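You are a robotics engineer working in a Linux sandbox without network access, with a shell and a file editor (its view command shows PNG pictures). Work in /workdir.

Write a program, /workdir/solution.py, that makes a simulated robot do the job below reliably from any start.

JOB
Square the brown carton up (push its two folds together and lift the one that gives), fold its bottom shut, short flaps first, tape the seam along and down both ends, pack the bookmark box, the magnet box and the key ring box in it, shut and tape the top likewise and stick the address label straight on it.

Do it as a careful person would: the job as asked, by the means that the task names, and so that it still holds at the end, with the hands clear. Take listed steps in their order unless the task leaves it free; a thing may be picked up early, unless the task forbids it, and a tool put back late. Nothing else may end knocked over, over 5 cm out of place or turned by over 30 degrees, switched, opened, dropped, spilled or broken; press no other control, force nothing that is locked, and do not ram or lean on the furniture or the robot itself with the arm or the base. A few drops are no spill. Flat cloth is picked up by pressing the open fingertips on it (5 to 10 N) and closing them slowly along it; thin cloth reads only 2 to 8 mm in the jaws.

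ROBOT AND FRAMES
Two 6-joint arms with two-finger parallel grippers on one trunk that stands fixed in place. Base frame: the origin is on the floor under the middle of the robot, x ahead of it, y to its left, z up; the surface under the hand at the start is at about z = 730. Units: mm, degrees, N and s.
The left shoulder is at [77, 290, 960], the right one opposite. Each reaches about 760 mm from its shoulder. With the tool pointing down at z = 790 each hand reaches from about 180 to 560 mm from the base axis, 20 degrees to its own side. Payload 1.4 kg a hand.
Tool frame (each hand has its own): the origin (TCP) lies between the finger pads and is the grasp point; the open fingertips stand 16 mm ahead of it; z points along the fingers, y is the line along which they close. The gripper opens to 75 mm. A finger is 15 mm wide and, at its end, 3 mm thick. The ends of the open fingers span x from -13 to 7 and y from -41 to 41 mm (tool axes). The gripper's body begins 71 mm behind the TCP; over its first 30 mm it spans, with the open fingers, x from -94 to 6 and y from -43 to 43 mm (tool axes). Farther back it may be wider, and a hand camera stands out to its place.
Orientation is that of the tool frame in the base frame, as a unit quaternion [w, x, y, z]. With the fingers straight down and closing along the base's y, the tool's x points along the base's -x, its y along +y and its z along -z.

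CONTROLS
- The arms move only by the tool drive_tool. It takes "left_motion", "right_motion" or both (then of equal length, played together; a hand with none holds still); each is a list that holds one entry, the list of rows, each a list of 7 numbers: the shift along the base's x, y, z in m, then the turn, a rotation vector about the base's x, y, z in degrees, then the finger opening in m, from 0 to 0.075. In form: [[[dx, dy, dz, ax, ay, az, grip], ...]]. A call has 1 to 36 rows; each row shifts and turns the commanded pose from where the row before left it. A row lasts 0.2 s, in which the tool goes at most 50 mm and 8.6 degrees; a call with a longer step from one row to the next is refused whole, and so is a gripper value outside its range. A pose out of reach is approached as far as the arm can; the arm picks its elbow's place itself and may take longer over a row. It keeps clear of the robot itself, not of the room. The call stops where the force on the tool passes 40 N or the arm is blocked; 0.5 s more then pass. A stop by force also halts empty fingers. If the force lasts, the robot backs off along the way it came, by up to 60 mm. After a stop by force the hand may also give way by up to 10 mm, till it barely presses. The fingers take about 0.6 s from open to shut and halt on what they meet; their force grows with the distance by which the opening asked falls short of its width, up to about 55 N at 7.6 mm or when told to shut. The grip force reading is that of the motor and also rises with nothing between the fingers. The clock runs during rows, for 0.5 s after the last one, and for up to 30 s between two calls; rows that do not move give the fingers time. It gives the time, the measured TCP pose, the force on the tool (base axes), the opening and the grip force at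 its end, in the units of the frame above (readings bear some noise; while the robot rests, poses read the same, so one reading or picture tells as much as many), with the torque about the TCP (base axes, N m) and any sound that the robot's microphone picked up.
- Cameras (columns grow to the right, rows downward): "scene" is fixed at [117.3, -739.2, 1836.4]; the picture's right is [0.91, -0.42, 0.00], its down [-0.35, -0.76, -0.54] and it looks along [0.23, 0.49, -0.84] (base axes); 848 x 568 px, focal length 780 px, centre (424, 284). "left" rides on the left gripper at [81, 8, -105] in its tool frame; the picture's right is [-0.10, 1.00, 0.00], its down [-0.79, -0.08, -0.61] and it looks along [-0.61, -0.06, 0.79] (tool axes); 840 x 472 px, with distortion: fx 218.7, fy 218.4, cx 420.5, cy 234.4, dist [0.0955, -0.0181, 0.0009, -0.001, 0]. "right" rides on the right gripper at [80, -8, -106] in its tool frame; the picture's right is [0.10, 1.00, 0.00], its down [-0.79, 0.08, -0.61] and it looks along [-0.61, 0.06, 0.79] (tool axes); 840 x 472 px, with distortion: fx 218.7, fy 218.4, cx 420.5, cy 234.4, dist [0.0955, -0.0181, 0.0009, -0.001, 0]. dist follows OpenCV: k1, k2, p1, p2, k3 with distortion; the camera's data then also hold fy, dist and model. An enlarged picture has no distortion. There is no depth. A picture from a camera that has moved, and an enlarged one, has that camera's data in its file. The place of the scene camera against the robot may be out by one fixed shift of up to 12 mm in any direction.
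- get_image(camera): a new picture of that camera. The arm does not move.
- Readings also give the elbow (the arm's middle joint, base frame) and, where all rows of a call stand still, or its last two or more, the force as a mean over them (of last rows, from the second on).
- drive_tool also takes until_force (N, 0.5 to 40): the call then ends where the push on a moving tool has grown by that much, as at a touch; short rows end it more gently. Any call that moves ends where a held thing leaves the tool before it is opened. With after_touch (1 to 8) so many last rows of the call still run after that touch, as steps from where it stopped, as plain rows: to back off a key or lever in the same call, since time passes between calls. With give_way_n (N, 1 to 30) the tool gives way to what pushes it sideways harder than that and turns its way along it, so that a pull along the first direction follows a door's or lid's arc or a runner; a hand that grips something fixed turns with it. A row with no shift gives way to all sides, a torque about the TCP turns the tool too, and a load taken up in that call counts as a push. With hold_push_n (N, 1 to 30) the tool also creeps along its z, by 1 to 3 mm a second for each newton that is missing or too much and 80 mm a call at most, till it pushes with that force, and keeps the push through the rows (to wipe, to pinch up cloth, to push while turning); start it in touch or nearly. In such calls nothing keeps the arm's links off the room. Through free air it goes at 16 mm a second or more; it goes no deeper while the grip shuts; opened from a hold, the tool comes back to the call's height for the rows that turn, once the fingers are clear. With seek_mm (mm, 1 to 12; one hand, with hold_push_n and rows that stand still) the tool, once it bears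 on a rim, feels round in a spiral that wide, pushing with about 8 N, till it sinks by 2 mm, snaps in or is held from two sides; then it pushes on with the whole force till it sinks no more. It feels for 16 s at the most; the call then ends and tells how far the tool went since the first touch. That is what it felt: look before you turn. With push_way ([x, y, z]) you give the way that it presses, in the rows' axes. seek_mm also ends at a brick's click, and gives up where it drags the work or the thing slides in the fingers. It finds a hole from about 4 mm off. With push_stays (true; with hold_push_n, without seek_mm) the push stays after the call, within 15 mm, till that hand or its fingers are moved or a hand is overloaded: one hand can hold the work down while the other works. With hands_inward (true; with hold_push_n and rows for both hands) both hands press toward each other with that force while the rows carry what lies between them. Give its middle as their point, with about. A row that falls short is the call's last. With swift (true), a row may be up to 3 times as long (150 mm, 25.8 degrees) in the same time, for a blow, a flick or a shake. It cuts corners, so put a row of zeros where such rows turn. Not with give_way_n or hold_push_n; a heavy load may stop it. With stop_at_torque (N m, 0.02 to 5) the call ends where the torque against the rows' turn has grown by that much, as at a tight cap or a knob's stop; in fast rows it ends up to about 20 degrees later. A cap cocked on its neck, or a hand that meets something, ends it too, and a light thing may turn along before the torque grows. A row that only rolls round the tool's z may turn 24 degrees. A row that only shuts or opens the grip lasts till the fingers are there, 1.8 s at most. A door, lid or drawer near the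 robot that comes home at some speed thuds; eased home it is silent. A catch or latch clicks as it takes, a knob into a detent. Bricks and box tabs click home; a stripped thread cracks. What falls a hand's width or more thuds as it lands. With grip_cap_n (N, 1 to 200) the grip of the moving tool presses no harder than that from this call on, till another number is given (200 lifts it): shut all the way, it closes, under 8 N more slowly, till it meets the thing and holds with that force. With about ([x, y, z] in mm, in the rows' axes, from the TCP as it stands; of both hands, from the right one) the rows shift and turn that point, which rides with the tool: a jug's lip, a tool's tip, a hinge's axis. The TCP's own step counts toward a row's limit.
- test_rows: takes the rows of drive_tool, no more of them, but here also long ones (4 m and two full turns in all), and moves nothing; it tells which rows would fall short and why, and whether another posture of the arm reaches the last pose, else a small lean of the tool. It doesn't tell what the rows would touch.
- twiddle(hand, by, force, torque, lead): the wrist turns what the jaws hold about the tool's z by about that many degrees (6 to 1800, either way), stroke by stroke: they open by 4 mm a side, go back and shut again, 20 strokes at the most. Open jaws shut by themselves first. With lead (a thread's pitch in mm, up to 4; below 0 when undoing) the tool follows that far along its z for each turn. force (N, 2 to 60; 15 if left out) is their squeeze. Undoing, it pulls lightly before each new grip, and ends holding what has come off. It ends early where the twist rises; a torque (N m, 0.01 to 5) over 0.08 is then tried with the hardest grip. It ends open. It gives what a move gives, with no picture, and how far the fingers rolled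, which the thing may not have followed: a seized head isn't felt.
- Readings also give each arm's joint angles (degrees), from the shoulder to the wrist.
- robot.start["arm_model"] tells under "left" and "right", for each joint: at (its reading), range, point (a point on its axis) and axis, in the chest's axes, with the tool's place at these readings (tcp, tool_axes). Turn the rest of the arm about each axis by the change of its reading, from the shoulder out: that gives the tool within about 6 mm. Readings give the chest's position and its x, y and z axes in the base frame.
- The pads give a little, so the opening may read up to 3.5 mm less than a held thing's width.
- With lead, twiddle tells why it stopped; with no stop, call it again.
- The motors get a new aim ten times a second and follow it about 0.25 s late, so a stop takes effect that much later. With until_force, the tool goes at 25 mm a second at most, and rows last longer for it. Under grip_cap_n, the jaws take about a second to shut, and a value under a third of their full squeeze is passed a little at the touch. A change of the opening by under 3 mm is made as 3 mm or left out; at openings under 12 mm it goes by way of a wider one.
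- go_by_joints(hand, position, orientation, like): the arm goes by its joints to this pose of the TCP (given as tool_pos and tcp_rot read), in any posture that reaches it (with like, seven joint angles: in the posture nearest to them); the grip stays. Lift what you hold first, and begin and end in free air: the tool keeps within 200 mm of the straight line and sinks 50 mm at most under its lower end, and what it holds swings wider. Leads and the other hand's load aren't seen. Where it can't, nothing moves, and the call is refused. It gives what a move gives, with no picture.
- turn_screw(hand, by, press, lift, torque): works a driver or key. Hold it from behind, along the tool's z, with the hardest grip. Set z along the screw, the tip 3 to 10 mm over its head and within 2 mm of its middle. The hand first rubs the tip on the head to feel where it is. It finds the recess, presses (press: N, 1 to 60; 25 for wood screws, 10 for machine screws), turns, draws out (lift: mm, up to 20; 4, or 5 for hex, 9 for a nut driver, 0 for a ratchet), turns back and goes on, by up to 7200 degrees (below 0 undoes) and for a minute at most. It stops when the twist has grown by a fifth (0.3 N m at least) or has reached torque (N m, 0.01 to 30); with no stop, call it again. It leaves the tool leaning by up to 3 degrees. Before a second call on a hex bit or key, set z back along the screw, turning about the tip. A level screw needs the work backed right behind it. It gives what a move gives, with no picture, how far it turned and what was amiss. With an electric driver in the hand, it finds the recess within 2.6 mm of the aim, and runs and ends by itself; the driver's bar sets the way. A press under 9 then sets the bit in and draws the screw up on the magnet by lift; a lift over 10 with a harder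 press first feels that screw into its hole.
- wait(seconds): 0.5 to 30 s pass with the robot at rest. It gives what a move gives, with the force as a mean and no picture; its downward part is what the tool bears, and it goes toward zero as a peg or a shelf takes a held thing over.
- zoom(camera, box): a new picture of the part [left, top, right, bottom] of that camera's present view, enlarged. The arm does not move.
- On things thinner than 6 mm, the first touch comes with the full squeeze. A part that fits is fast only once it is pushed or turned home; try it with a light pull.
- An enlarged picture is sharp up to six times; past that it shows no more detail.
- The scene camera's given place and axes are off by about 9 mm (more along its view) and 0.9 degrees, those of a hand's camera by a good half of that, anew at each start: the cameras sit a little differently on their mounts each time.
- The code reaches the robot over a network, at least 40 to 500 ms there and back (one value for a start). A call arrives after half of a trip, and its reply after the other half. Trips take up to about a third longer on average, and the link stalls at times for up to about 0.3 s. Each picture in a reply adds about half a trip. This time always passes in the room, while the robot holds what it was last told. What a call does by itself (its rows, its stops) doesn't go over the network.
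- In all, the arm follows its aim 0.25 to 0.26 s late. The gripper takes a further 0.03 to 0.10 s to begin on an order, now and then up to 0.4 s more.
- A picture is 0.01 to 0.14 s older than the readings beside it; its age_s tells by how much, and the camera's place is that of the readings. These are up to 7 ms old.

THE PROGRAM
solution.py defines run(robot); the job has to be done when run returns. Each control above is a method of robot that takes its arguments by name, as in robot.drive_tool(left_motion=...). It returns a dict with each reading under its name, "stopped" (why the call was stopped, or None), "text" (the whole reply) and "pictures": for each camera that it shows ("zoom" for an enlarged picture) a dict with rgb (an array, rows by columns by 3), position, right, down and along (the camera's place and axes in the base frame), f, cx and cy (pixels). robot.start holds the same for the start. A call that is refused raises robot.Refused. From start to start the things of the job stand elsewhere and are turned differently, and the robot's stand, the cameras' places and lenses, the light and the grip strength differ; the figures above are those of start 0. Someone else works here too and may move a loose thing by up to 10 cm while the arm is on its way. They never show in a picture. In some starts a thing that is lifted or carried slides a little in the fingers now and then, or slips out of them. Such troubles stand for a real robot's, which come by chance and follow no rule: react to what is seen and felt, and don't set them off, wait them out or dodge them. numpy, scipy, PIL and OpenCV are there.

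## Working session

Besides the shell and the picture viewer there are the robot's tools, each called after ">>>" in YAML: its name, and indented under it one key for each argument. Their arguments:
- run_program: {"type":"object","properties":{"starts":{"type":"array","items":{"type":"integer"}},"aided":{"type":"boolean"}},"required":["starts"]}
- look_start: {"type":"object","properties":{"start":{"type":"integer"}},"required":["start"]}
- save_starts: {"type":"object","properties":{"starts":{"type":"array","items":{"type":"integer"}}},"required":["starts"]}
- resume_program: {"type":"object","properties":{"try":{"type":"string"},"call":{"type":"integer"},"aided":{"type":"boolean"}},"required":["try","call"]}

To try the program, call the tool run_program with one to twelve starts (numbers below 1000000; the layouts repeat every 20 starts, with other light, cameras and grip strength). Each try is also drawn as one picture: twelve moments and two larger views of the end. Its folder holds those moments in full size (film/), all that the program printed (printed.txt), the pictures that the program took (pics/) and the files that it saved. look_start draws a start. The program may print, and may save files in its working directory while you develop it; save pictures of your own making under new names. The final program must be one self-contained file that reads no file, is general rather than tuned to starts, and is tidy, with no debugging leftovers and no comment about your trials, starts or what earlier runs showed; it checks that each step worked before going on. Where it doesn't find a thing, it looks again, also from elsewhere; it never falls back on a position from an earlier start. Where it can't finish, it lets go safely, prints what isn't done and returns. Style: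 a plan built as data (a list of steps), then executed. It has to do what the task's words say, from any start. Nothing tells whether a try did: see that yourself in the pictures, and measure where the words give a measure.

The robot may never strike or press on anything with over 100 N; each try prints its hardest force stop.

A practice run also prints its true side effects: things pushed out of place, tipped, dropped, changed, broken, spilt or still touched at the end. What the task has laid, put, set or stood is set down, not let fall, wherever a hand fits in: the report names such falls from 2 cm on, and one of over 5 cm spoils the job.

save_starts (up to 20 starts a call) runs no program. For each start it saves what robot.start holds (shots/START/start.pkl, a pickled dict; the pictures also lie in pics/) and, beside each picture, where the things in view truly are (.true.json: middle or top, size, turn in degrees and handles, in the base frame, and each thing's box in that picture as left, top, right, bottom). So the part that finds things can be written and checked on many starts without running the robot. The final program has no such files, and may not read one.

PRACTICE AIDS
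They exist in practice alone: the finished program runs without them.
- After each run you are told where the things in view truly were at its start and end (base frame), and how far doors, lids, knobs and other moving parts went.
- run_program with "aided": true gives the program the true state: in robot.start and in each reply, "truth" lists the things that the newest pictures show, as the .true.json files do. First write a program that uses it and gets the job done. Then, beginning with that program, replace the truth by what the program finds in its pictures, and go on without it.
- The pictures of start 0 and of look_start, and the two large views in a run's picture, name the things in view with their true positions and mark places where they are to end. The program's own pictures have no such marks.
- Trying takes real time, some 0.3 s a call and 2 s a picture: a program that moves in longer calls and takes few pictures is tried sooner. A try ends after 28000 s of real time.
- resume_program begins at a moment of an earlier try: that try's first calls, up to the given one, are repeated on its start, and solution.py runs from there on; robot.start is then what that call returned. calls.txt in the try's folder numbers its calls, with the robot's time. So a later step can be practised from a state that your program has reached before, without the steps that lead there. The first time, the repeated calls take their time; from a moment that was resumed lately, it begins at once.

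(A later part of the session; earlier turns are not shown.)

>>> run_program:
  starts: [136,137,139,141,142,144,149,155]
  aided: true

```text
start 136: the program ran to its end; ended at 1401 s after 797 calls; force stops 0; side effects: none; picture: runs/105_start136/film.png
truly, at the start (base frame, mm): brown carton middle [382.0, -249.0, 732.0], turned -85.0 degrees; bookmark box middle [480.0, 97.0, 742.0], turned 80.0 degrees; brown carton inside top [337.0, -253.0, 813.0], turned -85.0 degrees; magnet box middle [557.0, -94.0, 746.0], turned -72.0 degrees; key ring box middle [381.0, -82.0, 744.0], turned -164.0 degrees; address label middle [592.0, 67.0, 805.0], turned -69.0 degrees; chipboard gift tag middle [290.0, 540.0, 761.0], turned -7.0 degrees; brown carton left bottom flap middle [292.0, -227.0, 738.0], turned to 0.0 degrees (shut 90.0, open 0.0); brown carton front bottom flap middle [291.0, -258.0, 732.0], turned to 0.0 degrees (shut 90.0, open 0.0); brown carton left wall middle [379.0, -219.0, 738.0], turned to 2.0 degrees (shut 90.0, open 0.0); kitchen scale tare button middle [315.0, 624.0, 779.0], slid to -0.0 (shut 0.0, open 2.0); brown carton left top flap middle [466.0, -211.0, 738.0], turned to 0.0 degrees (shut 90.0, open 0.0); brown carton back bottom flap middle [306.0, -417.0, 741.0], turned to 0.0 degrees (shut 90.0, open 0.0); brown carton front top flap middle [473.0, -241.0, 732.0], turned to 0.0 degrees (shut 90.0, open 0.0); brown carton back wall middle [397.0, -408.0, 741.0], turned to 178.0 degrees (shut 90.0, open 0.0); brown carton back top flap middle [488.0, -400.0, 741.0], turned to 0.0 degrees (shut 90.0, open 0.0)
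truly, at the end (base frame, mm): brown carton middle [456.0, -74.0, 782.0], turned -32.0 degrees; address label middle [445.0, -117.0, 835.0], turned -122.0 degrees; teal tape gun middle [471.0, -608.0, 759.0], turned 11.0 degrees; brown carton back wall middle [375.0, -216.0, 782.0], turned to 92.4 degrees (shut 90.0, open 0.0); brown carton back top flap middle [397.0, -182.0, 833.0], turned to 90.0 degrees (shut 90.0, open 0.0); brown carton right top flap middle [475.0, -184.0, 829.0], turned to 90.0 degrees (shut 90.0, open 0.0)
truly, parts that move: brown carton left bottom flap turns from 90 (shut) to 0 (open) degrees: 0 at the start, -0.2 to 137.4 on the way, 89.7 at the end; brown carton front bottom flap turns from 90 (shut) to 0 (open) degrees: 0 at the start, -2.2 to 90.3 on the way, 90 at the end; brown carton left wall turns from 90 (shut) to 0 (open) degrees: 2 at the start, 2 to 130.2 on the way, 87.6 at the end; kitchen scale tare button slides from 0 (shut) to 2 (open) mm: -0 at the start, -0 to -0 on the way, -0 at the end; brown carton left top flap turns from 90 (shut) to 0 (open) degrees: 0 at the start, -0.8 to 133.3 on the way, 90 at the end; brown carton back bottom flap turns from 90 (shut) to 0 (open) degrees: 0 at the start, -7 to 90.3 on the way, 90 at the end; brown carton front top flap turns from 90 (shut) to 0 (open) degrees: 0 at the start, -2.2 to 90.3 on the way, 90.3 at the end; brown carton back wall turns from 90 (shut) to 0 (open) degrees: 178 at the start, 49.8 to 178 on the way, 92.4 at the end

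start 137: the program ran to its end; ended at 1424 s after 813 calls; force stops 0; side effects: none; picture: runs/105_start137/film.png
truly, at the start (base frame, mm): brown carton middle [469.0, -199.0, 732.0], turned -77.0 degrees; bookmark box middle [562.0, 95.0, 742.0], turned 78.0 degrees; brown carton inside top [426.0, -209.0, 813.0], turned -77.0 degrees; magnet box middle [446.0, 3.0, 746.0], turned -178.0 degrees; key ring box middle [364.0, 123.0, 744.0], turned 138.0 degrees; address label middle [676.0, 41.0, 805.0], turned -53.0 degrees; brown carton left bottom flap middle [377.0, -189.0, 738.0], turned to 0.0 degrees (shut 90.0, open 0.0); brown carton front bottom flap middle [380.0, -220.0, 732.0], turned to 0.0 degrees (shut 90.0, open 0.0); brown carton left wall middle [462.0, -170.0, 738.0], turned to 2.0 degrees (shut 90.0, open 0.0); brown carton back bottom flap middle [416.0, -375.0, 741.0], turned to 0.0 degrees (shut 90.0, open 0.0); chipboard gift tag middle [340.0, 590.0, 761.0], turned -7.0 degrees; brown carton back wall middle [505.0, -355.0, 741.0], turned to 178.0 degrees (shut 90.0, open 0.0); chipboard gift tag middle [170.0, 590.0, 761.0], turned 6.0 degrees; brown carton left top flap middle [548.0, -150.0, 738.0], turned to 0.0 degrees (shut 90.0, open 0.0); brown carton front top flap middle [558.0, -179.0, 732.0], turned to 0.0 degrees (shut 90.0, open 0.0); kitchen scale tare button middle [365.0, 674.0, 779.0], slid to -0.0 (shut 0.0, open 2.0)
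truly, at the end (base frame, mm): brown carton middle [459.0, -81.0, 782.0], turned -40.0 degrees; address label middle [438.0, -123.0, 835.0], turned -129.0 degrees; teal tape gun middle [460.0, -587.0, 759.0], turned 17.0 degrees; brown carton right top flap middle [463.0, -193.0, 829.0], turned to 90.0 degrees (shut 90.0, open 0.0); brown carton back wall middle [360.0, -211.0, 782.0], turned to 92.4 degrees (shut 90.0, open 0.0); brown carton right wall middle [496.0, -218.0, 782.0], turned to 87.6 degrees (shut 90.0, open 0.0); brown carton back top flap middle [386.0, -180.0, 833.0], turned to 90.2 degrees (shut 90.0, open 0.0)
truly, parts that move: brown carton left bottom flap turns from 90 (shut) to 0 (open) degrees: 0 at the start, 0 to 136 on the way, 89.7 at the end; brown carton front bottom flap turns from 90 (shut) to 0 (open) degrees: 0 at the start, 0 to 90.3 on the way, 90 at the end; brown carton left wall turns from 90 (shut) to 0 (open) degrees: 2 at the start, 2 to 130.4 on the way, 87.6 at the end; brown carton back bottom flap turns from 90 (shut) to 0 (open) degrees: 0 at the start, -10.3 to 90.3 on the way, 90 at the end; brown carton back wall turns from 90 (shut) to 0 (open) degrees: 178 at the start, 49.6 to 178 on the way, 92.4 at the end; brown carton left top flap turns from 90 (shut) to 0 (open) degrees: 0 at the start, -1.3 to 135.4 on the way, 90 at the end; brown carton front top flap turns from 90 (shut) to 0 (open) degrees: 0 at the start, -2.3 to 90.3 on the way, 90.3 at the end; kitchen scale tare button slides from 0 (shut) to 2 (open) mm: -0 at the start, -0 to -0 on the way, -0 at the end

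start 139: the program ran to its end; ended at 1283 s after 759 calls; force stops 0; side effects: none; picture: runs/105_start139/film.png
truly, at the start (base frame, mm): bookmark box middle [525.0, 237.0, 742.0], turned -41.0 degrees; brown carton inside top [489.0, -94.0, 813.0], turned -119.0 degrees; magnet box middle [525.0, 88.0, 746.0], turned -44.0 degrees; key ring box middle [384.0, 143.0, 744.0], turned 32.0 degrees; address label middle [690.0, 153.0, 805.0], turned -67.0 degrees; brown carton back bottom flap middle [370.0, -211.0, 741.0], turned to 0.0 degrees (shut 90.0, open 0.0); brown carton front bottom flap middle [448.0, -71.0, 732.0], turned to 0.0 degrees (shut 90.0, open 0.0); brown carton right bottom flap middle [358.0, -239.0, 735.0], turned to -0.0 degrees (shut 90.0, open 0.0); brown carton left bottom flap middle [466.0, -47.0, 738.0], turned to 0.0 degrees (shut 90.0, open 0.0); brown carton back wall middle [449.0, -256.0, 741.0], turned to 178.0 degrees (shut 90.0, open 0.0); brown carton right wall middle [434.0, -282.0, 735.0], turned to 2.0 degrees (shut 90.0, open 0.0); brown carton left wall middle [542.0, -90.0, 738.0], turned to 2.0 degrees (shut 90.0, open 0.0); brown carton back top flap middle [529.0, -300.0, 741.0], turned to 0.0 degrees (shut 90.0, open 0.0); brown carton right top flap middle [511.0, -325.0, 735.0], turned to -0.0 degrees (shut 90.0, open 0.0); brown carton front top flap middle [607.0, -161.0, 732.0], turned to 0.0 degrees (shut 90.0, open 0.0); brown carton left top flap middle [619.0, -133.0, 738.0], turned to 0.0 degrees (shut 90.0, open 0.0)
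truly, at the end (base frame, mm): address label middle [474.0, -96.0, 835.0], turned -131.0 degrees; teal tape gun middle [675.0, -532.0, 759.0], turned 0.0 degrees; rubber stamp middle [90.0, 635.0, 797.0], turned 0.0 degrees; chipboard gift tag middle [220.0, 640.0, 761.0], turned 6.0 degrees; chipboard gift tag middle [390.0, 640.0, 761.0], turned -7.0 degrees; brown carton right wall middle [524.0, -186.0, 782.0], turned to 87.8 degrees (shut 90.0, open 0.0); ink pad middle [100.0, 770.0, 768.0], turned 90.0 degrees; brown carton back wall middle [388.0, -180.0, 782.0], turned to 92.2 degrees (shut 90.0, open 0.0); kitchen scale middle [360.0, 810.0, 769.0], turned 0.0 degrees
truly, parts that move: brown carton back bottom flap turns from 90 (shut) to 0 (open) degrees: 0 at the start, -10.3 to 90.3 on the way, 90 at the end; brown carton front bottom flap turns from 90 (shut) to 0 (open) degrees: 0 at the start, -1.5 to 90.3 on the way, 90 at the end; brown carton right bottom flap turns from 90 (shut) to 0 (open) degrees: -0 at the start, -0.4 to 138.1 on the way, 89.7 at the end; brown carton left bottom flap turns from 90 (shut) to 0 (open) degrees: 0 at the start, -0.2 to 134.7 on the way, 89.7 at the end; brown carton back wall turns from 90 (shut) to 0 (open) degrees: 178 at the start, 50.2 to 178 on the way, 92.2 at the end; brown carton right wall turns from 90 (shut) to 0 (open) degrees: 2 at the start, 2 to 129.8 on the way, 87.8 at the end; brown carton left wall turns from 90 (shut) to 0 (open) degrees: 2 at the start, 2 to 129.8 on the way, 87.8 at the end; brown carton back top flap turns from 90 (shut) to 0 (open) degrees: 0 at the start, -11.6 to 90.3 on the way, 90.2 at the end

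start 141: the program ran to its end; ended at 1592 s after 879 calls; force stops 0; side effects: none; picture: runs/105_start141/film.png
truly, at the start (base frame, mm): brown carton middle [322.0, -190.0, 732.0], turned -129.0 degrees; bookmark box middle [321.0, 203.0, 742.0], turned 0.0 degrees; brown carton inside top [287.0, -162.0, 813.0], turned -129.0 degrees; magnet box middle [349.0, 119.0, 746.0], turned -173.0 degrees; key ring box middle [222.0, 60.0, 744.0], turned 163.0 degrees; address label middle [515.0, 87.0, 805.0], turned -108.0 degrees; brown carton left wall middle [341.0, -167.0, 738.0], turned to 2.0 degrees (shut 90.0, open 0.0); brown carton left top flap middle [409.0, -221.0, 738.0], turned to 0.0 degrees (shut 90.0, open 0.0); brown carton front top flap middle [393.0, -247.0, 732.0], turned to 0.0 degrees (shut 90.0, open 0.0); brown carton left bottom flap middle [272.0, -112.0, 738.0], turned to 0.0 degrees (shut 90.0, open 0.0); brown carton front bottom flap middle [251.0, -133.0, 732.0], turned to 0.0 degrees (shut 90.0, open 0.0); brown carton back wall middle [222.0, -315.0, 741.0], turned to 178.0 degrees (shut 90.0, open 0.0); brown carton back top flap middle [293.0, -372.0, 741.0], turned to 0.0 degrees (shut 90.0, open 0.0); chipboard gift tag middle [190.0, 590.0, 761.0], turned -7.0 degrees; brown carton right wall middle [203.0, -339.0, 735.0], turned to 2.0 degrees (shut 90.0, open 0.0); brown carton back bottom flap middle [151.0, -258.0, 741.0], turned to 0.0 degrees (shut 90.0, open 0.0)
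truly, at the end (base frame, mm): brown carton middle [427.0, -181.0, 782.0], turned -60.0 degrees; address label middle [397.0, -215.0, 835.0], turned -151.0 degrees; teal tape gun middle [363.0, -612.0, 759.0], turned 11.0 degrees; brown carton right wall middle [413.0, -322.0, 782.0], turned to 87.7 degrees (shut 90.0, open 0.0); brown carton right top flap middle [392.0, -287.0, 829.0], turned to 90.0 degrees (shut 90.0, open 0.0); chipboard gift tag middle [190.0, 590.0, 761.0], turned -7.0 degrees; kitchen scale tare button middle [215.0, 674.0, 779.0], slid to -0.0 (shut 0.0, open 2.0); brown carton back top flap middle [324.0, -248.0, 833.0], turned to 90.2 degrees (shut 90.0, open 0.0); brown carton back wall middle [288.0, -268.0, 782.0], turned to 92.3 degrees (shut 90.0, open 0.0); brown carton front top flap middle [392.0, -201.0, 833.0], turned to 90.3 degrees (shut 90.0, open 0.0); leaflet middle [593.0, -245.0, 863.0], turned -90.0 degrees; brown carton back bottom flap middle [324.0, -248.0, 732.0], turned to 90.0 degrees (shut 90.0, open 0.0); kitchen scale middle [160.0, 760.0, 769.0], turned 0.0 degrees; brown carton left top flap middle [324.0, -162.0, 829.0], turned to 90.0 degrees (shut 90.0, open 0.0)
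truly, parts that move: brown carton left wall turns from 90 (shut) to 0 (open) degrees: 2 at the start, 2 to 131.6 on the way, 87.7 at the end; brown carton left top flap turns from 90 (shut) to 0 (open) degrees: 0 at the start, -2.2 to 121.9 on the way, 90 at the end; brown carton front top flap turns from 90 (shut) to 0 (open) degrees: 0 at the start, -1.3 to 90.3 on the way, 90.3 at the end; brown carton left bottom flap turns from 90 (shut) to 0 (open) degrees: 0 at the start, -0.6 to 134.9 on the way, 89.7 at the end; brown carton front bottom flap turns from 90 (shut) to 0 (open) degrees: 0 at the start, 0 to 90.3 on the way, 90 at the end; brown carton back wall turns from 90 (shut) to 0 (open) degrees: 178 at the start, 48.4 to 178 on the way, 92.3 at the end; brown carton back top flap turns from 90 (shut) to 0 (open) degrees: 0 at the start, -10.6 to 90.3 on the way, 90.2 at the end; brown carton right wall turns from 90 (shut) to 0 (open) degrees: 2 at the start, 2 to 131.6 on the way, 87.7 at the end

start 142: the program ran to its end; ended at 1278 s after 749 calls; force stops 0; side effects: none; picture: runs/105_start142/film.png
truly, at the start (base frame, mm): brown carton middle [471.0, -127.0, 732.0], turned -101.0 degrees; bookmark box middle [405.0, 201.0, 742.0], turned -27.0 degrees; brown carton inside top [427.0, -119.0, 813.0], turned -101.0 degrees; magnet box middle [498.0, 89.0, 746.0], turned 7.0 degrees; key ring box middle [310.0, 8.0, 744.0], turned -177.0 degrees; address label middle [671.0, 44.0, 805.0], turned -61.0 degrees; chipboard gift tag middle [340.0, 590.0, 761.0], turned -7.0 degrees; kitchen scale tare button middle [365.0, 674.0, 779.0], slid to -0.0 (shut 0.0, open 2.0); chipboard gift tag middle [170.0, 590.0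, 761.0], turned 6.0 degrees; brown carton front bottom flap middle [381.0, -110.0, 732.0], turned to 0.0 degrees (shut 90.0, open 0.0); brown carton left bottom flap middle [391.0, -81.0, 738.0], turned to 0.0 degrees (shut 90.0, open 0.0); brown carton back bottom flap middle [351.0, -267.0, 741.0], turned to 0.0 degrees (shut 90.0, open 0.0); brown carton left wall middle [476.0, -98.0, 738.0], turned to 2.0 degrees (shut 90.0, open 0.0); brown carton right bottom flap middle [350.0, -298.0, 735.0], turned to -0.0 degrees (shut 90.0, open 0.0); kitchen scale middle [310.0, 760.0, 769.0], turned 0.0 degrees; brown carton back wall middle [441.0, -284.0, 741.0], turned to 178.0 degrees (shut 90.0, open 0.0)
truly, at the end (base frame, mm): brown carton middle [459.0, -81.0, 782.0], turned -37.0 degrees; address label middle [438.0, -121.0, 835.0], turned -125.0 degrees; teal tape gun middle [487.0, -531.0, 759.0], turned 5.0 degrees; chipboard gift tag middle [170.0, 590.0, 761.0], turned 6.0 degrees; rubber stamp middle [40.0, 585.0, 797.0], turned 0.0 degrees; chipboard gift tag middle [340.0, 590.0, 761.0], turned -7.0 degrees; brown carton right top flap middle [468.0, -192.0, 829.0], turned to 90.0 degrees (shut 90.0, open 0.0); brown carton back top flap middle [390.0, -183.0, 833.0], turned to 90.2 degrees (shut 90.0, open 0.0); brown carton back wall middle [366.0, -215.0, 782.0], turned to 92.4 degrees (shut 90.0, open 0.0); kitchen scale tare button middle [365.0, 674.0, 779.0], slid to -0.0 (shut 0.0, open 2.0); brown carton right wall middle [502.0, -215.0, 782.0], turned to 87.6 degrees (shut 90.0, open 0.0); ink pad middle [50.0, 720.0, 768.0], turned 90.0 degrees; kitchen scale middle [310.0, 760.0, 769.0], turned 0.0 degrees; leaflet middle [773.0, -368.0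, 863.0], turned -86.0 degrees; brown carton front top flap middle [434.0, -113.0, 833.0], turned to 90.3 degrees (shut 90.0, open 0.0); brown carton left top flap middle [356.0, -104.0, 829.0], turned to 90.0 degrees (shut 90.0, open 0.0)
truly, parts that move: kitchen scale tare button slides from 0 (shut) to 2 (open) mm: -0 at the start, -0 to -0 on the way, -0 at the end; brown carton front bottom flap turns from 90 (shut) to 0 (open) degrees: 0 at the start, -0.2 to 90.3 on the way, 90 at the end; brown carton left bottom flap turns from 90 (shut) to 0 (open) degrees: 0 at the start, -0.1 to 135.4 on the way, 89.7 at the end; brown carton back bottom flap turns from 90 (shut) to 0 (open) degrees: 0 at the start, -6.1 to 90.3 on the way, 90 at the end; brown carton left wall turns from 90 (shut) to 0 (open) degrees: 2 at the start, 2 to 131.2 on the way, 87.6 at the end; brown carton right bottom flap turns from 90 (shut) to 0 (open) degrees: -0 at the start, -0 to 137.3 on the way, 89.7 at the end; brown carton back wall turns from 90 (shut) to 0 (open) degrees: 178 at the start, 48.8 to 178 on the way, 92.4 at the end; brown carton right wall turns from 90 (shut) to 0 (open) degrees: 2 at the start, 2 to 131.2 on the way, 87.6 at the end

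start 144: the program ran to its end; ended at 1539 s after 789 calls; force stops 1, the hardest at 43 N; side effects: none; picture: runs/105_start144/film.png
truly, at the start (base frame, mm): brown carton middle [379.0, -208.0, 732.0], turned -102.0 degrees; bookmark box middle [258.0, 106.0, 742.0], turned -116.0 degrees; brown carton inside top [336.0, -199.0, 813.0], turned -102.0 degrees; magnet box middle [443.0, 44.0, 746.0], turned 67.0 degrees; key ring box middle [224.0, -41.0, 744.0], turned 67.0 degrees; address label middle [553.0, 64.0, 805.0], turned -77.0 degrees; chipboard gift tag middle [240.0, 540.0, 761.0], turned -7.0 degrees; brown carton left bottom flap middle [300.0, -161.0, 738.0], turned to 0.0 degrees (shut 90.0, open 0.0); brown carton left wall middle [386.0, -179.0, 738.0], turned to 2.0 degrees (shut 90.0, open 0.0); brown carton front bottom flap middle [290.0, -189.0, 732.0], turned to 0.0 degrees (shut 90.0, open 0.0); kitchen scale tare button middle [265.0, 624.0, 779.0], slid to -0.0 (shut 0.0, open 2.0); brown carton back bottom flap middle [256.0, -345.0, 741.0], turned to 0.0 degrees (shut 90.0, open 0.0); brown carton back wall middle [345.0, -365.0, 741.0], turned to 178.0 degrees (shut 90.0, open 0.0); brown carton left top flap middle [471.0, -197.0, 738.0], turned to 0.0 degrees (shut 90.0, open 0.0); brown carton front top flap middle [468.0, -228.0, 732.0], turned to 0.0 degrees (shut 90.0, open 0.0); brown carton right bottom flap middle [254.0, -376.0, 735.0], turned to -0.0 degrees (shut 90.0, open 0.0)
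truly, at the end (base frame, mm): brown carton middle [460.0, -83.0, 782.0], turned -47.0 degrees; address label middle [433.0, -117.0, 835.0], turned -138.0 degrees; teal tape gun middle [347.0, -659.0, 759.0], turned 19.0 degrees; chipboard gift tag middle [240.0, 540.0, 761.0], turned -7.0 degrees; kitchen scale middle [210.0, 710.0, 769.0], turned 0.0 degrees; leaflet middle [637.0, -408.0, 863.0], turned -87.0 degrees
truly, parts that move: brown carton left bottom flap turns from 90 (shut) to 0 (open) degrees: 0 at the start, -0.5 to 134.1 on the way, 89.7 at the end; brown carton left wall turns from 90 (shut) to 0 (open) degrees: 2 at the start, 2 to 132 on the way, 87.6 at the end; brown carton front bottom flap turns from 90 (shut) to 0 (open) degrees: 0 at the start, -0.7 to 90.3 on the way, 90 at the end; kitchen scale tare button slides from 0 (shut) to 2 (open) mm: -0 at the start, -0 to -0 on the way, -0 at the end; brown carton back bottom flap turns from 90 (shut) to 0 (open) degrees: 0 at the start, -8.6 to 90.3 on the way, 90 at the end; brown carton back wall turns from 90 (shut) to 0 (open) degrees: 178 at the start, 48 to 178 on the way, 92.4 at the end; brown carton left top flap turns from 90 (shut) to 0 (open) degrees: 0 at the start, -1.7 to 134.2 on the way, 90 at the end; brown carton front top flap turns from 90 (shut) to 0 (open) degrees: 0 at the start, -4.7 to 90.3 on the way, 90.3 at the end

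start 149: the program ran to its end; ended at 1367 s after 832 calls; force stops 0; side effects: none; picture: runs/105_start149/film.png
truly, at the start (base frame, mm): brown carton middle [400.0, -211.0, 732.0], turned -83.0 degrees; bookmark box middle [338.0, 107.0, 742.0], turned -168.0 degrees; brown carton inside top [355.0, -217.0, 813.0], turned -83.0 degrees; magnet box middle [382.0, -40.0, 746.0], turned 1.0 degrees; key ring box middle [235.0, -62.0, 744.0], turned 22.0 degrees; address label middle [558.0, 3.0, 805.0], turned -87.0 degrees; chipboard gift tag middle [240.0, 540.0, 761.0], turned -7.0 degrees; brown carton front bottom flap middle [309.0, -222.0, 732.0], turned to 0.0 degrees (shut 90.0, open 0.0); brown carton left bottom flap middle [309.0, -192.0, 738.0], turned to 0.0 degrees (shut 90.0, open 0.0); brown carton back bottom flap middle [328.0, -381.0, 741.0], turned to 0.0 degrees (shut 90.0, open 0.0); brown carton left wall middle [396.0, -182.0, 738.0], turned to 2.0 degrees (shut 90.0, open 0.0); brown carton back wall middle [419.0, -370.0, 741.0], turned to 178.0 degrees (shut 90.0, open 0.0); brown carton left top flap middle [483.0, -171.0, 738.0], turned to 0.0 degrees (shut 90.0, open 0.0); brown carton front top flap middle [490.0, -200.0, 732.0], turned to 0.0 degrees (shut 90.0, open 0.0); brown carton back top flap middle [509.0, -359.0, 741.0], turned to 0.0 degrees (shut 90.0, open 0.0); leaflet middle [664.0, -296.0, 863.0], turned -83.0 degrees
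truly, at the end (base frame, mm): brown carton middle [466.0, -104.0, 782.0], turned -47.0 degrees; address label middle [442.0, -141.0, 835.0], turned -138.0 degrees; teal tape gun middle [361.0, -612.0, 759.0], turned -7.0 degrees; brown carton back wall middle [351.0, -221.0, 782.0], turned to 92.4 degrees (shut 90.0, open 0.0); brown carton back top flap middle [381.0, -193.0, 833.0], turned to 90.2 degrees (shut 90.0, open 0.0)
truly, parts that move: brown carton front bottom flap turns from 90 (shut) to 0 (open) degrees: 0 at the start, -1.5 to 90.3 on the way, 90 at the end; brown carton left bottom flap turns from 90 (shut) to 0 (open) degrees: 0 at the start, -0.3 to 136.2 on the way, 89.7 at the end; brown carton back bottom flap turns from 90 (shut) to 0 (open) degrees: 0 at the start, -9.5 to 90.3 on the way, 90 at the end; brown carton left wall turns from 90 (shut) to 0 (open) degrees: 2 at the start, 2 to 131.1 on the way, 87.6 at the end; brown carton back wall turns from 90 (shut) to 0 (open) degrees: 178 at the start, 48.9 to 178 on the way, 92.4 at the end; brown carton left top flap turns from 90 (shut) to 0 (open) degrees: 0 at the start, -0.6 to 133.9 on the way, 90 at the end; brown carton front top flap turns from 90 (shut) to 0 (open) degrees: 0 at the start, -1.4 to 90.3 on the way, 90.3 at the end; brown carton back top flap turns from 90 (shut) to 0 (open) degrees: 0 at the start, -7.9 to 90.2 on the way, 90.2 at the end

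start 155: the program ran to its end; ended at 1391 s after 783 calls; force stops 0; side effects: none; picture: runs/105_start155/film.png
truly, at the start (base frame, mm): brown carton middle [500.0, -220.0, 732.0], turned -90.0 degrees; bookmark box middle [479.0, 127.0, 742.0], turned 170.0 degrees; brown carton inside top [455.0, -220.0, 813.0], turned -90.0 degrees; magnet box middle [533.0, -39.0, 746.0], turned -101.0 degrees; key ring box middle [432.0, 20.0, 744.0], turned 178.0 degrees; address label middle [675.0, 20.0, 805.0], turned -90.0 degrees; chipboard gift tag middle [390.0, 540.0, 761.0], turned -7.0 degrees; brown carton left bottom flap middle [413.0, -190.0, 738.0], turned to 0.0 degrees (shut 90.0, open 0.0); brown carton front bottom flap middle [409.0, -220.0, 732.0], turned to 0.0 degrees (shut 90.0, open 0.0); kitchen scale tare button middle [415.0, 624.0, 779.0], slid to -0.0 (shut 0.0, open 2.0); brown carton left wall middle [500.0, -190.0, 738.0], turned to 2.0 degrees (shut 90.0, open 0.0); chipboard gift tag middle [220.0, 540.0, 761.0], turned 6.0 degrees; brown carton back bottom flap middle [409.0, -380.0, 741.0], turned to 0.0 degrees (shut 90.0, open 0.0); brown carton right bottom flap middle [413.0, -410.0, 735.0], turned to -0.0 degrees (shut 90.0, open 0.0); brown carton back wall middle [500.0, -380.0, 741.0], turned to 178.0 degrees (shut 90.0, open 0.0); brown carton left top flap middle [587.0, -190.0, 738.0], turned to 0.0 degrees (shut 90.0, open 0.0)
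truly, at the end (base frame, mm): brown carton middle [481.0, -41.0, 782.0], turned -45.0 degrees; address label middle [459.0, -81.0, 835.0], turned -135.0 degrees; teal tape gun middle [548.0, -643.0, 759.0], turned 11.0 degrees; chipboard gift tag middle [220.0, 540.0, 761.0], turned 6.0 degrees; ink pad middle [100.0, 670.0, 768.0], turned 90.0 degrees; chipboard gift tag middle [390.0, 540.0, 761.0], turned -7.0 degrees; kitchen scale middle [360.0, 710.0, 769.0], turned 0.0 degrees; cotton napkin middle [-119.0, 629.0, 761.0], its own corners [[2.0, 494.0, 761.0], [19.0, 730.0, 762.0], [-223.0, 753.0, 761.0], [-241.0, 516.0, 762.0]], 100% lying open; brown carton right wall middle [506.0, -180.0, 782.0], turned to 87.8 degrees (shut 90.0, open 0.0); water cup middle [240.0, 880.0, 805.0], turned 90.0 degrees; spring clamp middle [79.0, 846.0, 772.0], turned 105.0 degrees
truly, parts that move: brown carton left bottom flap turns from 90 (shut) to 0 (open) degrees: 0 at the start, -0.2 to 132.8 on the way, 89.7 at the end; brown carton front bottom flap turns from 90 (shut) to 0 (open) degrees: 0 at the start, -1.1 to 90.3 on the way, 90 at the end; kitchen scale tare button slides from 0 (shut) to 2 (open) mm: -0 at the start, -0 to -0 on the way, -0 at the end; brown carton left wall turns from 90 (shut) to 0 (open) degrees: 2 at the start, 2 to 130.7 on the way, 87.8 at the end; brown carton back bottom flap turns from 90 (shut) to 0 (open) degrees: 0 at the start, -8.6 to 90.3 on the way, 90 at the end; brown carton right bottom flap turns from 90 (shut) to 0 (open) degrees: -0 at the start, -0 to 139.2 on the way, 89.7 at the end; brown carton back wall turns from 90 (shut) to 0 (open) degrees: 178 at the start, 49.3 to 178 on the way, 92.2 at the end; brown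 carton left top flap turns from 90 (shut) to 0 (open) degrees: 0 at the start, -0.2 to 136.8 on the way, 90 at the end
```

```bash
cd /workdir/dev && ./S 105
```

```text
105_start136: last step 24 done cpu 118 rej 4
105_start137: last step 24 done cpu 124 rej 4
    About to set the boxes aside: the bookmark box has moved.
    About to set the boxes aside: the magnet box has moved.
    Trying to pack the key ring box: stopped in row 1 (right hand): the held thing left the tool.
    Trying to pack the key ring box: stopped in row 6 (right hand): the held thing left the tool.
105_start139: last step 24 done cpu 111 rej 0
    Trying to put the tape gun back: the tape gun is not where it was to be set down.
105_start141: last step 24 done cpu 172 rej 8
    Trying to pack the bookmark box: stopped in row 4 (left hand): the held thing left the tool.
    About to pack the bookmark box: the bookmark box has moved.
    Trying to pack the magnet box: something stopped the magnet box on its way into the carton.
105_start142: last step 24 done cpu 110 rej 0
105_start144: last step 24 done cpu 119 rej 1
    Trying to fold the top's short flaps: the carton does not stay square.
    Trying to stick the label on: stopped in row 1 (left hand): the force on the tool passed its limit at 43 N (the readings are from after the stop).
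105_start149: last step 24 done cpu 142 rej 0
    About to set the boxes aside: the bookmark box has moved.
    About to set the boxes aside: the bookmark box has moved.
105_start155: last step 24 done cpu 134 rej 11
```

```bash
cd /workdir; ls; ls fin; wc -l fin/*.py; cat dev/bld; ls runs | tail -12
```

```text
__pycache__
dev
fin
pics
runs
shots
solution.py
start0
w
a_geometry.py
b_rig.py
c_sight.py
d_things.py
e_find.py
f_job.py
g_clear.py
h_open.py
i_fold.py
j_tape.py
k_turn.py
l_pack.py
m_label.py
z_plan.py
   257 fin/a_geometry.py
   445 fin/b_rig.py
   240 fin/c_sight.py
   353 fin/d_things.py
   286 fin/e_find.py
   286 fin/f_job.py
   360 fin/g_clear.py
   301 fin/h_open.py
   266 fin/i_fold.py
   175 fin/j_tape.py
   187 fin/k_turn.py
    86 fin/l_pack.py
   184 fin/m_label.py
   115 fin/z_plan.py
  3541 total
#!/usr/bin/env python3
"""bld final | bld [from=RUN:STEP] [stop=STEP] [tries=N] [dev files]"""
import sys,glob,zlib,base64,os,py_compile
src=''.join(open(f).read() for f in sorted(glob.glob('/workdir/fin/[a-z]_*.py'))); o=dict(a.split('=') for a in sys.argv[1:] if '=' in a)
if sys.argv[1:]!=['final']:
    src+='\n\n'
    if 'from' in o:
        r,k=o['from'].split(':'); d=glob.glob(f'/workdir/runs/{r}' if '_' in r else f'/workdir/runs/{r}*')[0]; f=glob.glob(f'{d}/state{int(k):02d}_*.pkl')[0]; call=int(f[:-4].split('_')[-1])
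        src+=f'RESUME=({int(k)},{base64.b64encode(zlib.compress(open(f,"rb").read()))!r},{call})\n'; print('resume',os.path.basename(d),call)
    if 'stop' in o: src+=f'STOP={o["stop"]}\n'
    if 'tries' in o: src+=f'DEV_TRIES={o["tries"]}\n'
    for f in ['hook.py']+[a for a in sys.argv[1:] if '=' not in a]: src+=open('/workdir/dev/'+f).read()
open('/workdir/solution.py','w').write(src); py_compile.compile('/workdir/solution.py',doraise=True)
104_start131
104_start132
104_start133
104_start134
105_start136
105_start137
105_start139
105_start141
105_start142
105_start144
105_start149
105_start155
```

```bash
cd /workdir; cat fin/m_label.py
```

```text
# ---------------------------------------------------------------- the label

LABEL_PINCH = vec(-3, 0, 16)  # in the tool frame
LABEL_DROOP = 12  # by so many degrees it hangs down from the fingers
LABEL_ACROSS = 38  # from the seam to the label's middle
Hold = namedtuple("Hold", "skew side dip slope aside", defaults=(0,))
Hold.__doc__ = """How the label is held: the fingers' heading against it, the side of the camera, how far the fingers dip
at the feeder and over the carton, and how far the label's middle line passes beside them."""


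def free_length(hold):
    """How much of the label stands out of the fingers, whose foremost corner has to keep off the feeder."""
    return 95 + 9 * abs(cos_sin(hold.skew)[1])


def label_pinch(feeder, hold, back=0):
    """The left fingers above and below the label's free end, so that they bend it but do not twist it."""
    rotation = feeder.rotation @ ry(hold.dip) @ sideways(hold.skew, 0, hold.side)
    point = feeder.at(LABEL_HALF[0] - free_length(hold), 0, 0) - back * rz(feeder.yaw + hold.skew)[:, 0]
    return tip_at(point, rotation, 26.0, LABEL_PINCH)


def peeling(feeder, hold):
    aim = label_pinch(feeder, hold).gripping(0.0)
    return [aim.moved(feeder.rotation @ (-back, 0, up)) for back, up in ((20, 5), (60, 15), (100, 35), (125, 70))]


def label_lay(carton, hold, along, up):
    rotation = sideways(carton.yaw - 90 + hold.skew, hold.slope, hold.side)
    return tip_at(carton.at(LABEL_ACROSS - hold.aside, along, 52.7 + up), rotation, 0.0, LABEL_PINCH)


def laying(carton, hold):
    """The way down for the label: once its far end touches the carton, the fingers swing round that end."""
    free, swing = free_length(hold), [cos_sin(share * (hold.slope + 5)) for share in (1, 1, 0.7)]
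    spots = [(free * c - LABEL_HALF[0], free * s + up) for (c, s), up in zip(swing, (45, 15, 0))]
    return [label_lay(carton, hold, *spot) for spot in (*spots, (free - LABEL_HALF[0], 8))]


def leaving(carton, hold):
    return [label_lay(carton, hold, *spot).gripping(14.0) for spot in ((82, 8), (150, 50))]


def dab(carton, tool, along, up=0, across=0):
    return tip_at(carton.at(LABEL_ACROSS + across, along, 52.7 + up), tool)


def dabbing_tool(job, hold, floor=-math.inf):
    def moments(tool):
        return [{RIGHT: dab(job.carton, tool, -70, 70)}, {RIGHT: dab(job.carton, tool, 42, 0, 20)},
                {RIGHT: dab(job.carton, tool, -15), LEFT: laying(job.carton, hold)[-1]}]
    return best_tool(job, (job.carton.yaw + 30, 25, -30), moments, floor)


def label_hold(job, floor=-math.inf):
    """The way of holding the label that suits both the feeder and the carton, and the margin."""
    feeder, carton = job.things[FEEDER], job.carton

    def score(hold, low):
        taking = [label_pinch(feeder, hold, 55), label_pinch(feeder, hold), *peeling(feeder, hold)]
        least = job.rig.ease([{LEFT: aim} for aim in taking], [FEEDER], max(low, floor))
        if least > max(low, floor):
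            moments = [{LEFT: aim, "at": carton} for aim in laying(carton, hold)[::3] + leaving(carton, hold)]
            least = min(least, 4 + job.rig.ease(moments, [CARTON]))
        return least

    holds = (Hold(*values, dip, slope) for dip, slope in ((15, 20), (22, 20), (22, 27), (30, 27))
             for values in nearest_first(both_ways(12, 3), (1, -1)))
    return best(holds, score, 12)


def make_way(job):
    """Slides the shut carton to where the label can be fetched and stuck on, unless it stands there."""
    job.find(FEEDER, LEFT)
    job.find(CARTON, RIGHT)

    def score(place, floor):
        if job.space(place, CARTON) < min(15, job.space(job.carton, CARTON)) or not slide_way(job, place):
            return -5
        with job.supposing(CARTON, place):
            hold, least = label_hold(job, floor)
            return min(least, dabbing_tool(job, hold, floor)[1]) if least > floor else least

    for _ in range(3):
        if score(job.carton, 5) > 5:
            return
        moves = nearest_first(both_ways(25, 3), range(0, -200, -25), both_ways(12, 3))
        drag(job, choose((job.carton.placed(job.carton.centre + (x, y, 0), job.carton.yaw + yaw) for x, y, yaw in moves),
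                         score, "fetch the label", enough=10))


def reach_label(job):
    rig = job.rig
    make_way(job)
    job.park(RIGHT)
    hold = job.hold = label_hold(job)[0]
    job.approach(FEEDER, {LEFT: label_pinch(job.things[FEEDER], hold, 55).up(25)})
    feeder = job.things[FEEDER]
    rig.move({LEFT: label_pinch(feeder, hold, 45)})
    rig.settle(LEFT)
    rig.move({LEFT: label_pinch(feeder, hold)}, speed=10)
    rig.settle(LEFT)
    job.things[LABEL] = Label(feeder.centre, feeder.rotation)
    job.take(LEFT, LABEL, label_pinch(feeder, hold._replace(dip=-LABEL_DROOP)), 0)


def peel_label(job):
    job.rig.grip([LEFT], 0.0)
    job.rig.move(*({LEFT: aim} for aim in peeling(job.things[FEEDER], job.hold)), speed=8)


def sight_label(job):
    """Makes sure that the label is in the fingers, and gives the hold, amended where it is plainly another than meant."""
    arm, hold = job.rig[LEFT], job.hold
    spans = {"x": 14, "y": 14, "yaw": 24, "pitch": 12}
    fit = locate(arm.cargo.carried(arm.here()), [View(job.rig, RIGHT)], [], spans, ["z", "roll"])
    if fit.match < 0.45:
        job.leave(LEFT, None)
        raise Trouble("the label is not seen in the fingers")
    label = fit.thing.seen_from(arm.here())
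    skew, aside = -hold.side * heading(label.rotation[::-2, 0]), (label.centre - LABEL_PINCH) @ label.rotation[:, 1]
    amiss = fit.match > GOOD_MATCH and (abs(skew - hold.skew) > 7 or abs(aside) > 12)
    return hold._replace(skew=skew, aside=aside) if amiss else hold


def lay_label(job):
    """Lays the label on the carton with the left hand, tacks it with the right, and lets go."""
    rig = job.rig
    tool = dabbing_tool(job, job.hold)[0]
    rig.travel({LEFT: laying(job.carton, job.hold)[0], RIGHT: dab(job.carton, tool, -70, 70).gripping(75.0)})
    job.approach(CARTON, {RIGHT: rig[RIGHT].aim})
    carton, hold = job.carton, sight_label(job)
    for aim in laying(carton, hold)[1:]:
        rig.move({LEFT: aim}, speed=6)
        rig.settle(LEFT)
    rig.grip([RIGHT], 0.0)
    rig.move({RIGHT: dab(carton, tool, -40, 25)})
    rig.settle(RIGHT)
    for along in (-40, -15):
        rig.move({RIGHT: dab(carton, tool, along, 12)}, {RIGHT: dab(carton, tool, along).pushing(-6 * UP)}, speed=4)
    job.leave(LEFT, None)
    job.labelled = True
    rig.grip([LEFT], 14.0)
    drawn, gone = leaving(carton, hold)
    rig.move({LEFT: drawn}, speed=5, loose=True)
    rig.move({LEFT: gone, RIGHT: dab(carton, tool, -15, 50)})


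def stick_label(job):
    if not job.labelled:
        if LEFT not in job.loads:
            reach_label(job)
        if norm(job.rig[LEFT].here().point - label_pinch(job.things[FEEDER], job.hold).point) < 60:
            peel_label(job)
        lay_label(job)


def press_label(job):
    """Presses the label down all over."""
    rig = job.rig
    job.park(LEFT)
    tool = dabbing_tool(job, job.hold)[0]
    job.approach(CARTON, {RIGHT: dab(job.carton, tool, -70, 70)})
    finger = partial(dab, job.carton, tool)
    for along, across in ((15, 0), (42, -20), (42, 20), (-42, 20), (-42, -20)):
        over = {RIGHT: finger(along, 14, across)}
        rig.move(over, speed=15)
        rig.move({RIGHT: finger(along, 0, across).pushing(-6 * UP)}, over, speed=5)
    rig.move({RIGHT: finger(-40, 80)})


def check_label(job):
    carton = job.carton
    job.park(LEFT)
    views = [job.view_from(RIGHT, carton.at(-90, -90, 260), carton.at(LABEL_ACROSS, 0, 53))]
    job.accept(CARTON, locate(carton, views, ROBOT_BODY, NEARBY))
    label = Label(job.carton.at(LABEL_ACROSS, 0, 53), job.carton.rotation @ rz(-90))
    fit = locate(label, views, ROBOT_BODY, {"x": 28, "y": 28, "yaw": 24})
    if fit.match < GOOD_MATCH:
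        raise Trouble("the label is not seen on the carton")
    if abs(wrap(fit.thing.yaw - label.yaw)) > 8:
        raise Trouble("the label is askew")
```

```bash
cd /workdir/dev; W=230 ./T 105_start144 21 | head -70
```

```text
== 21 stick the label on
  see label p129 m1.00/384 [552,66,805] y13 err[-1,2,0] 0.4 
  see carton p130 m0.87/1376 [400,-141,783] y43 err[-2,-1,1]~1 sh92 fl[90,90,90,90] 
  see label p131 m1.00/384 [553,64,805] y14 err[0,0,0] 0.7 
#721 reach_label/m L[470,78,803] F[0,0,2] g26 
#724 reach_label/m L[514,59,806] F[-1,0,1] g26 
#727 peel_label/g L[517,59,816] F[0,0,-1] g0  >>  1: the force on the tool passed its limit at 43 N (the readings are from after the 
PRINT Trying to stick the label on:  1: the force on the tool passed its limit at 43 N (the readings are from after the stop).
#728 free_hands:3476 
  see carton p132 m0.87/1424 [400,-141,783] y43 err[-2,-1,1]~1 sh93 fl[90,90,90,90] 
#731 peel_label/g L[516,57,813] F[-4,2,3] g0 
#732 peel_label/m L[388,26,868] F[1,0,0] g0 
#733 lay_label/t L[414,-94,932] F[-2,0,0] g0 
#734 lay_label/t R[472,-167,906] F[-2,0,0] g75 
#735 lay_label/t R[476,-167,905] F[-2,-1,0] g75 
  see carton p133 m0.67/864 [402,-144,783] y43 err[1,-3,1]~1 sh93 fl[90,90,90,90] 
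#739 lay_label/m L[416,-95,902] F[0,0,0] g0 
#742 lay_label/m L[411,-91,875] F[-1,0,0] g0 
#743 lay_label/m L[407,-86,846] F[0,-1,2] g0 
#746 lay_label/g R[478,-166,906] F[-2,1,-1] g0 
#747 lay_label/m R[460,-145,862] F[1,0,0] g0 
#750 lay_label/m R[451,-150,835] F[-1,-1,11] g0 d[-5,-3,-6] 
#751 lay_label/m R[436,-132,835] F[-1,-1,13] g0 d[-6,-3,-6] 
#752 lay_label/g L[406,-86,843] F[0,1,0] g14 
#753 lay_label/m L[380,-58,844] F[1,-2,0] g14 
#754 lay_label/m L[332,-8,882] F[2,0,-1] g14 R[442,-129,886] F[1,0,0] g0 
== 21 done call 754 cpu 3
```

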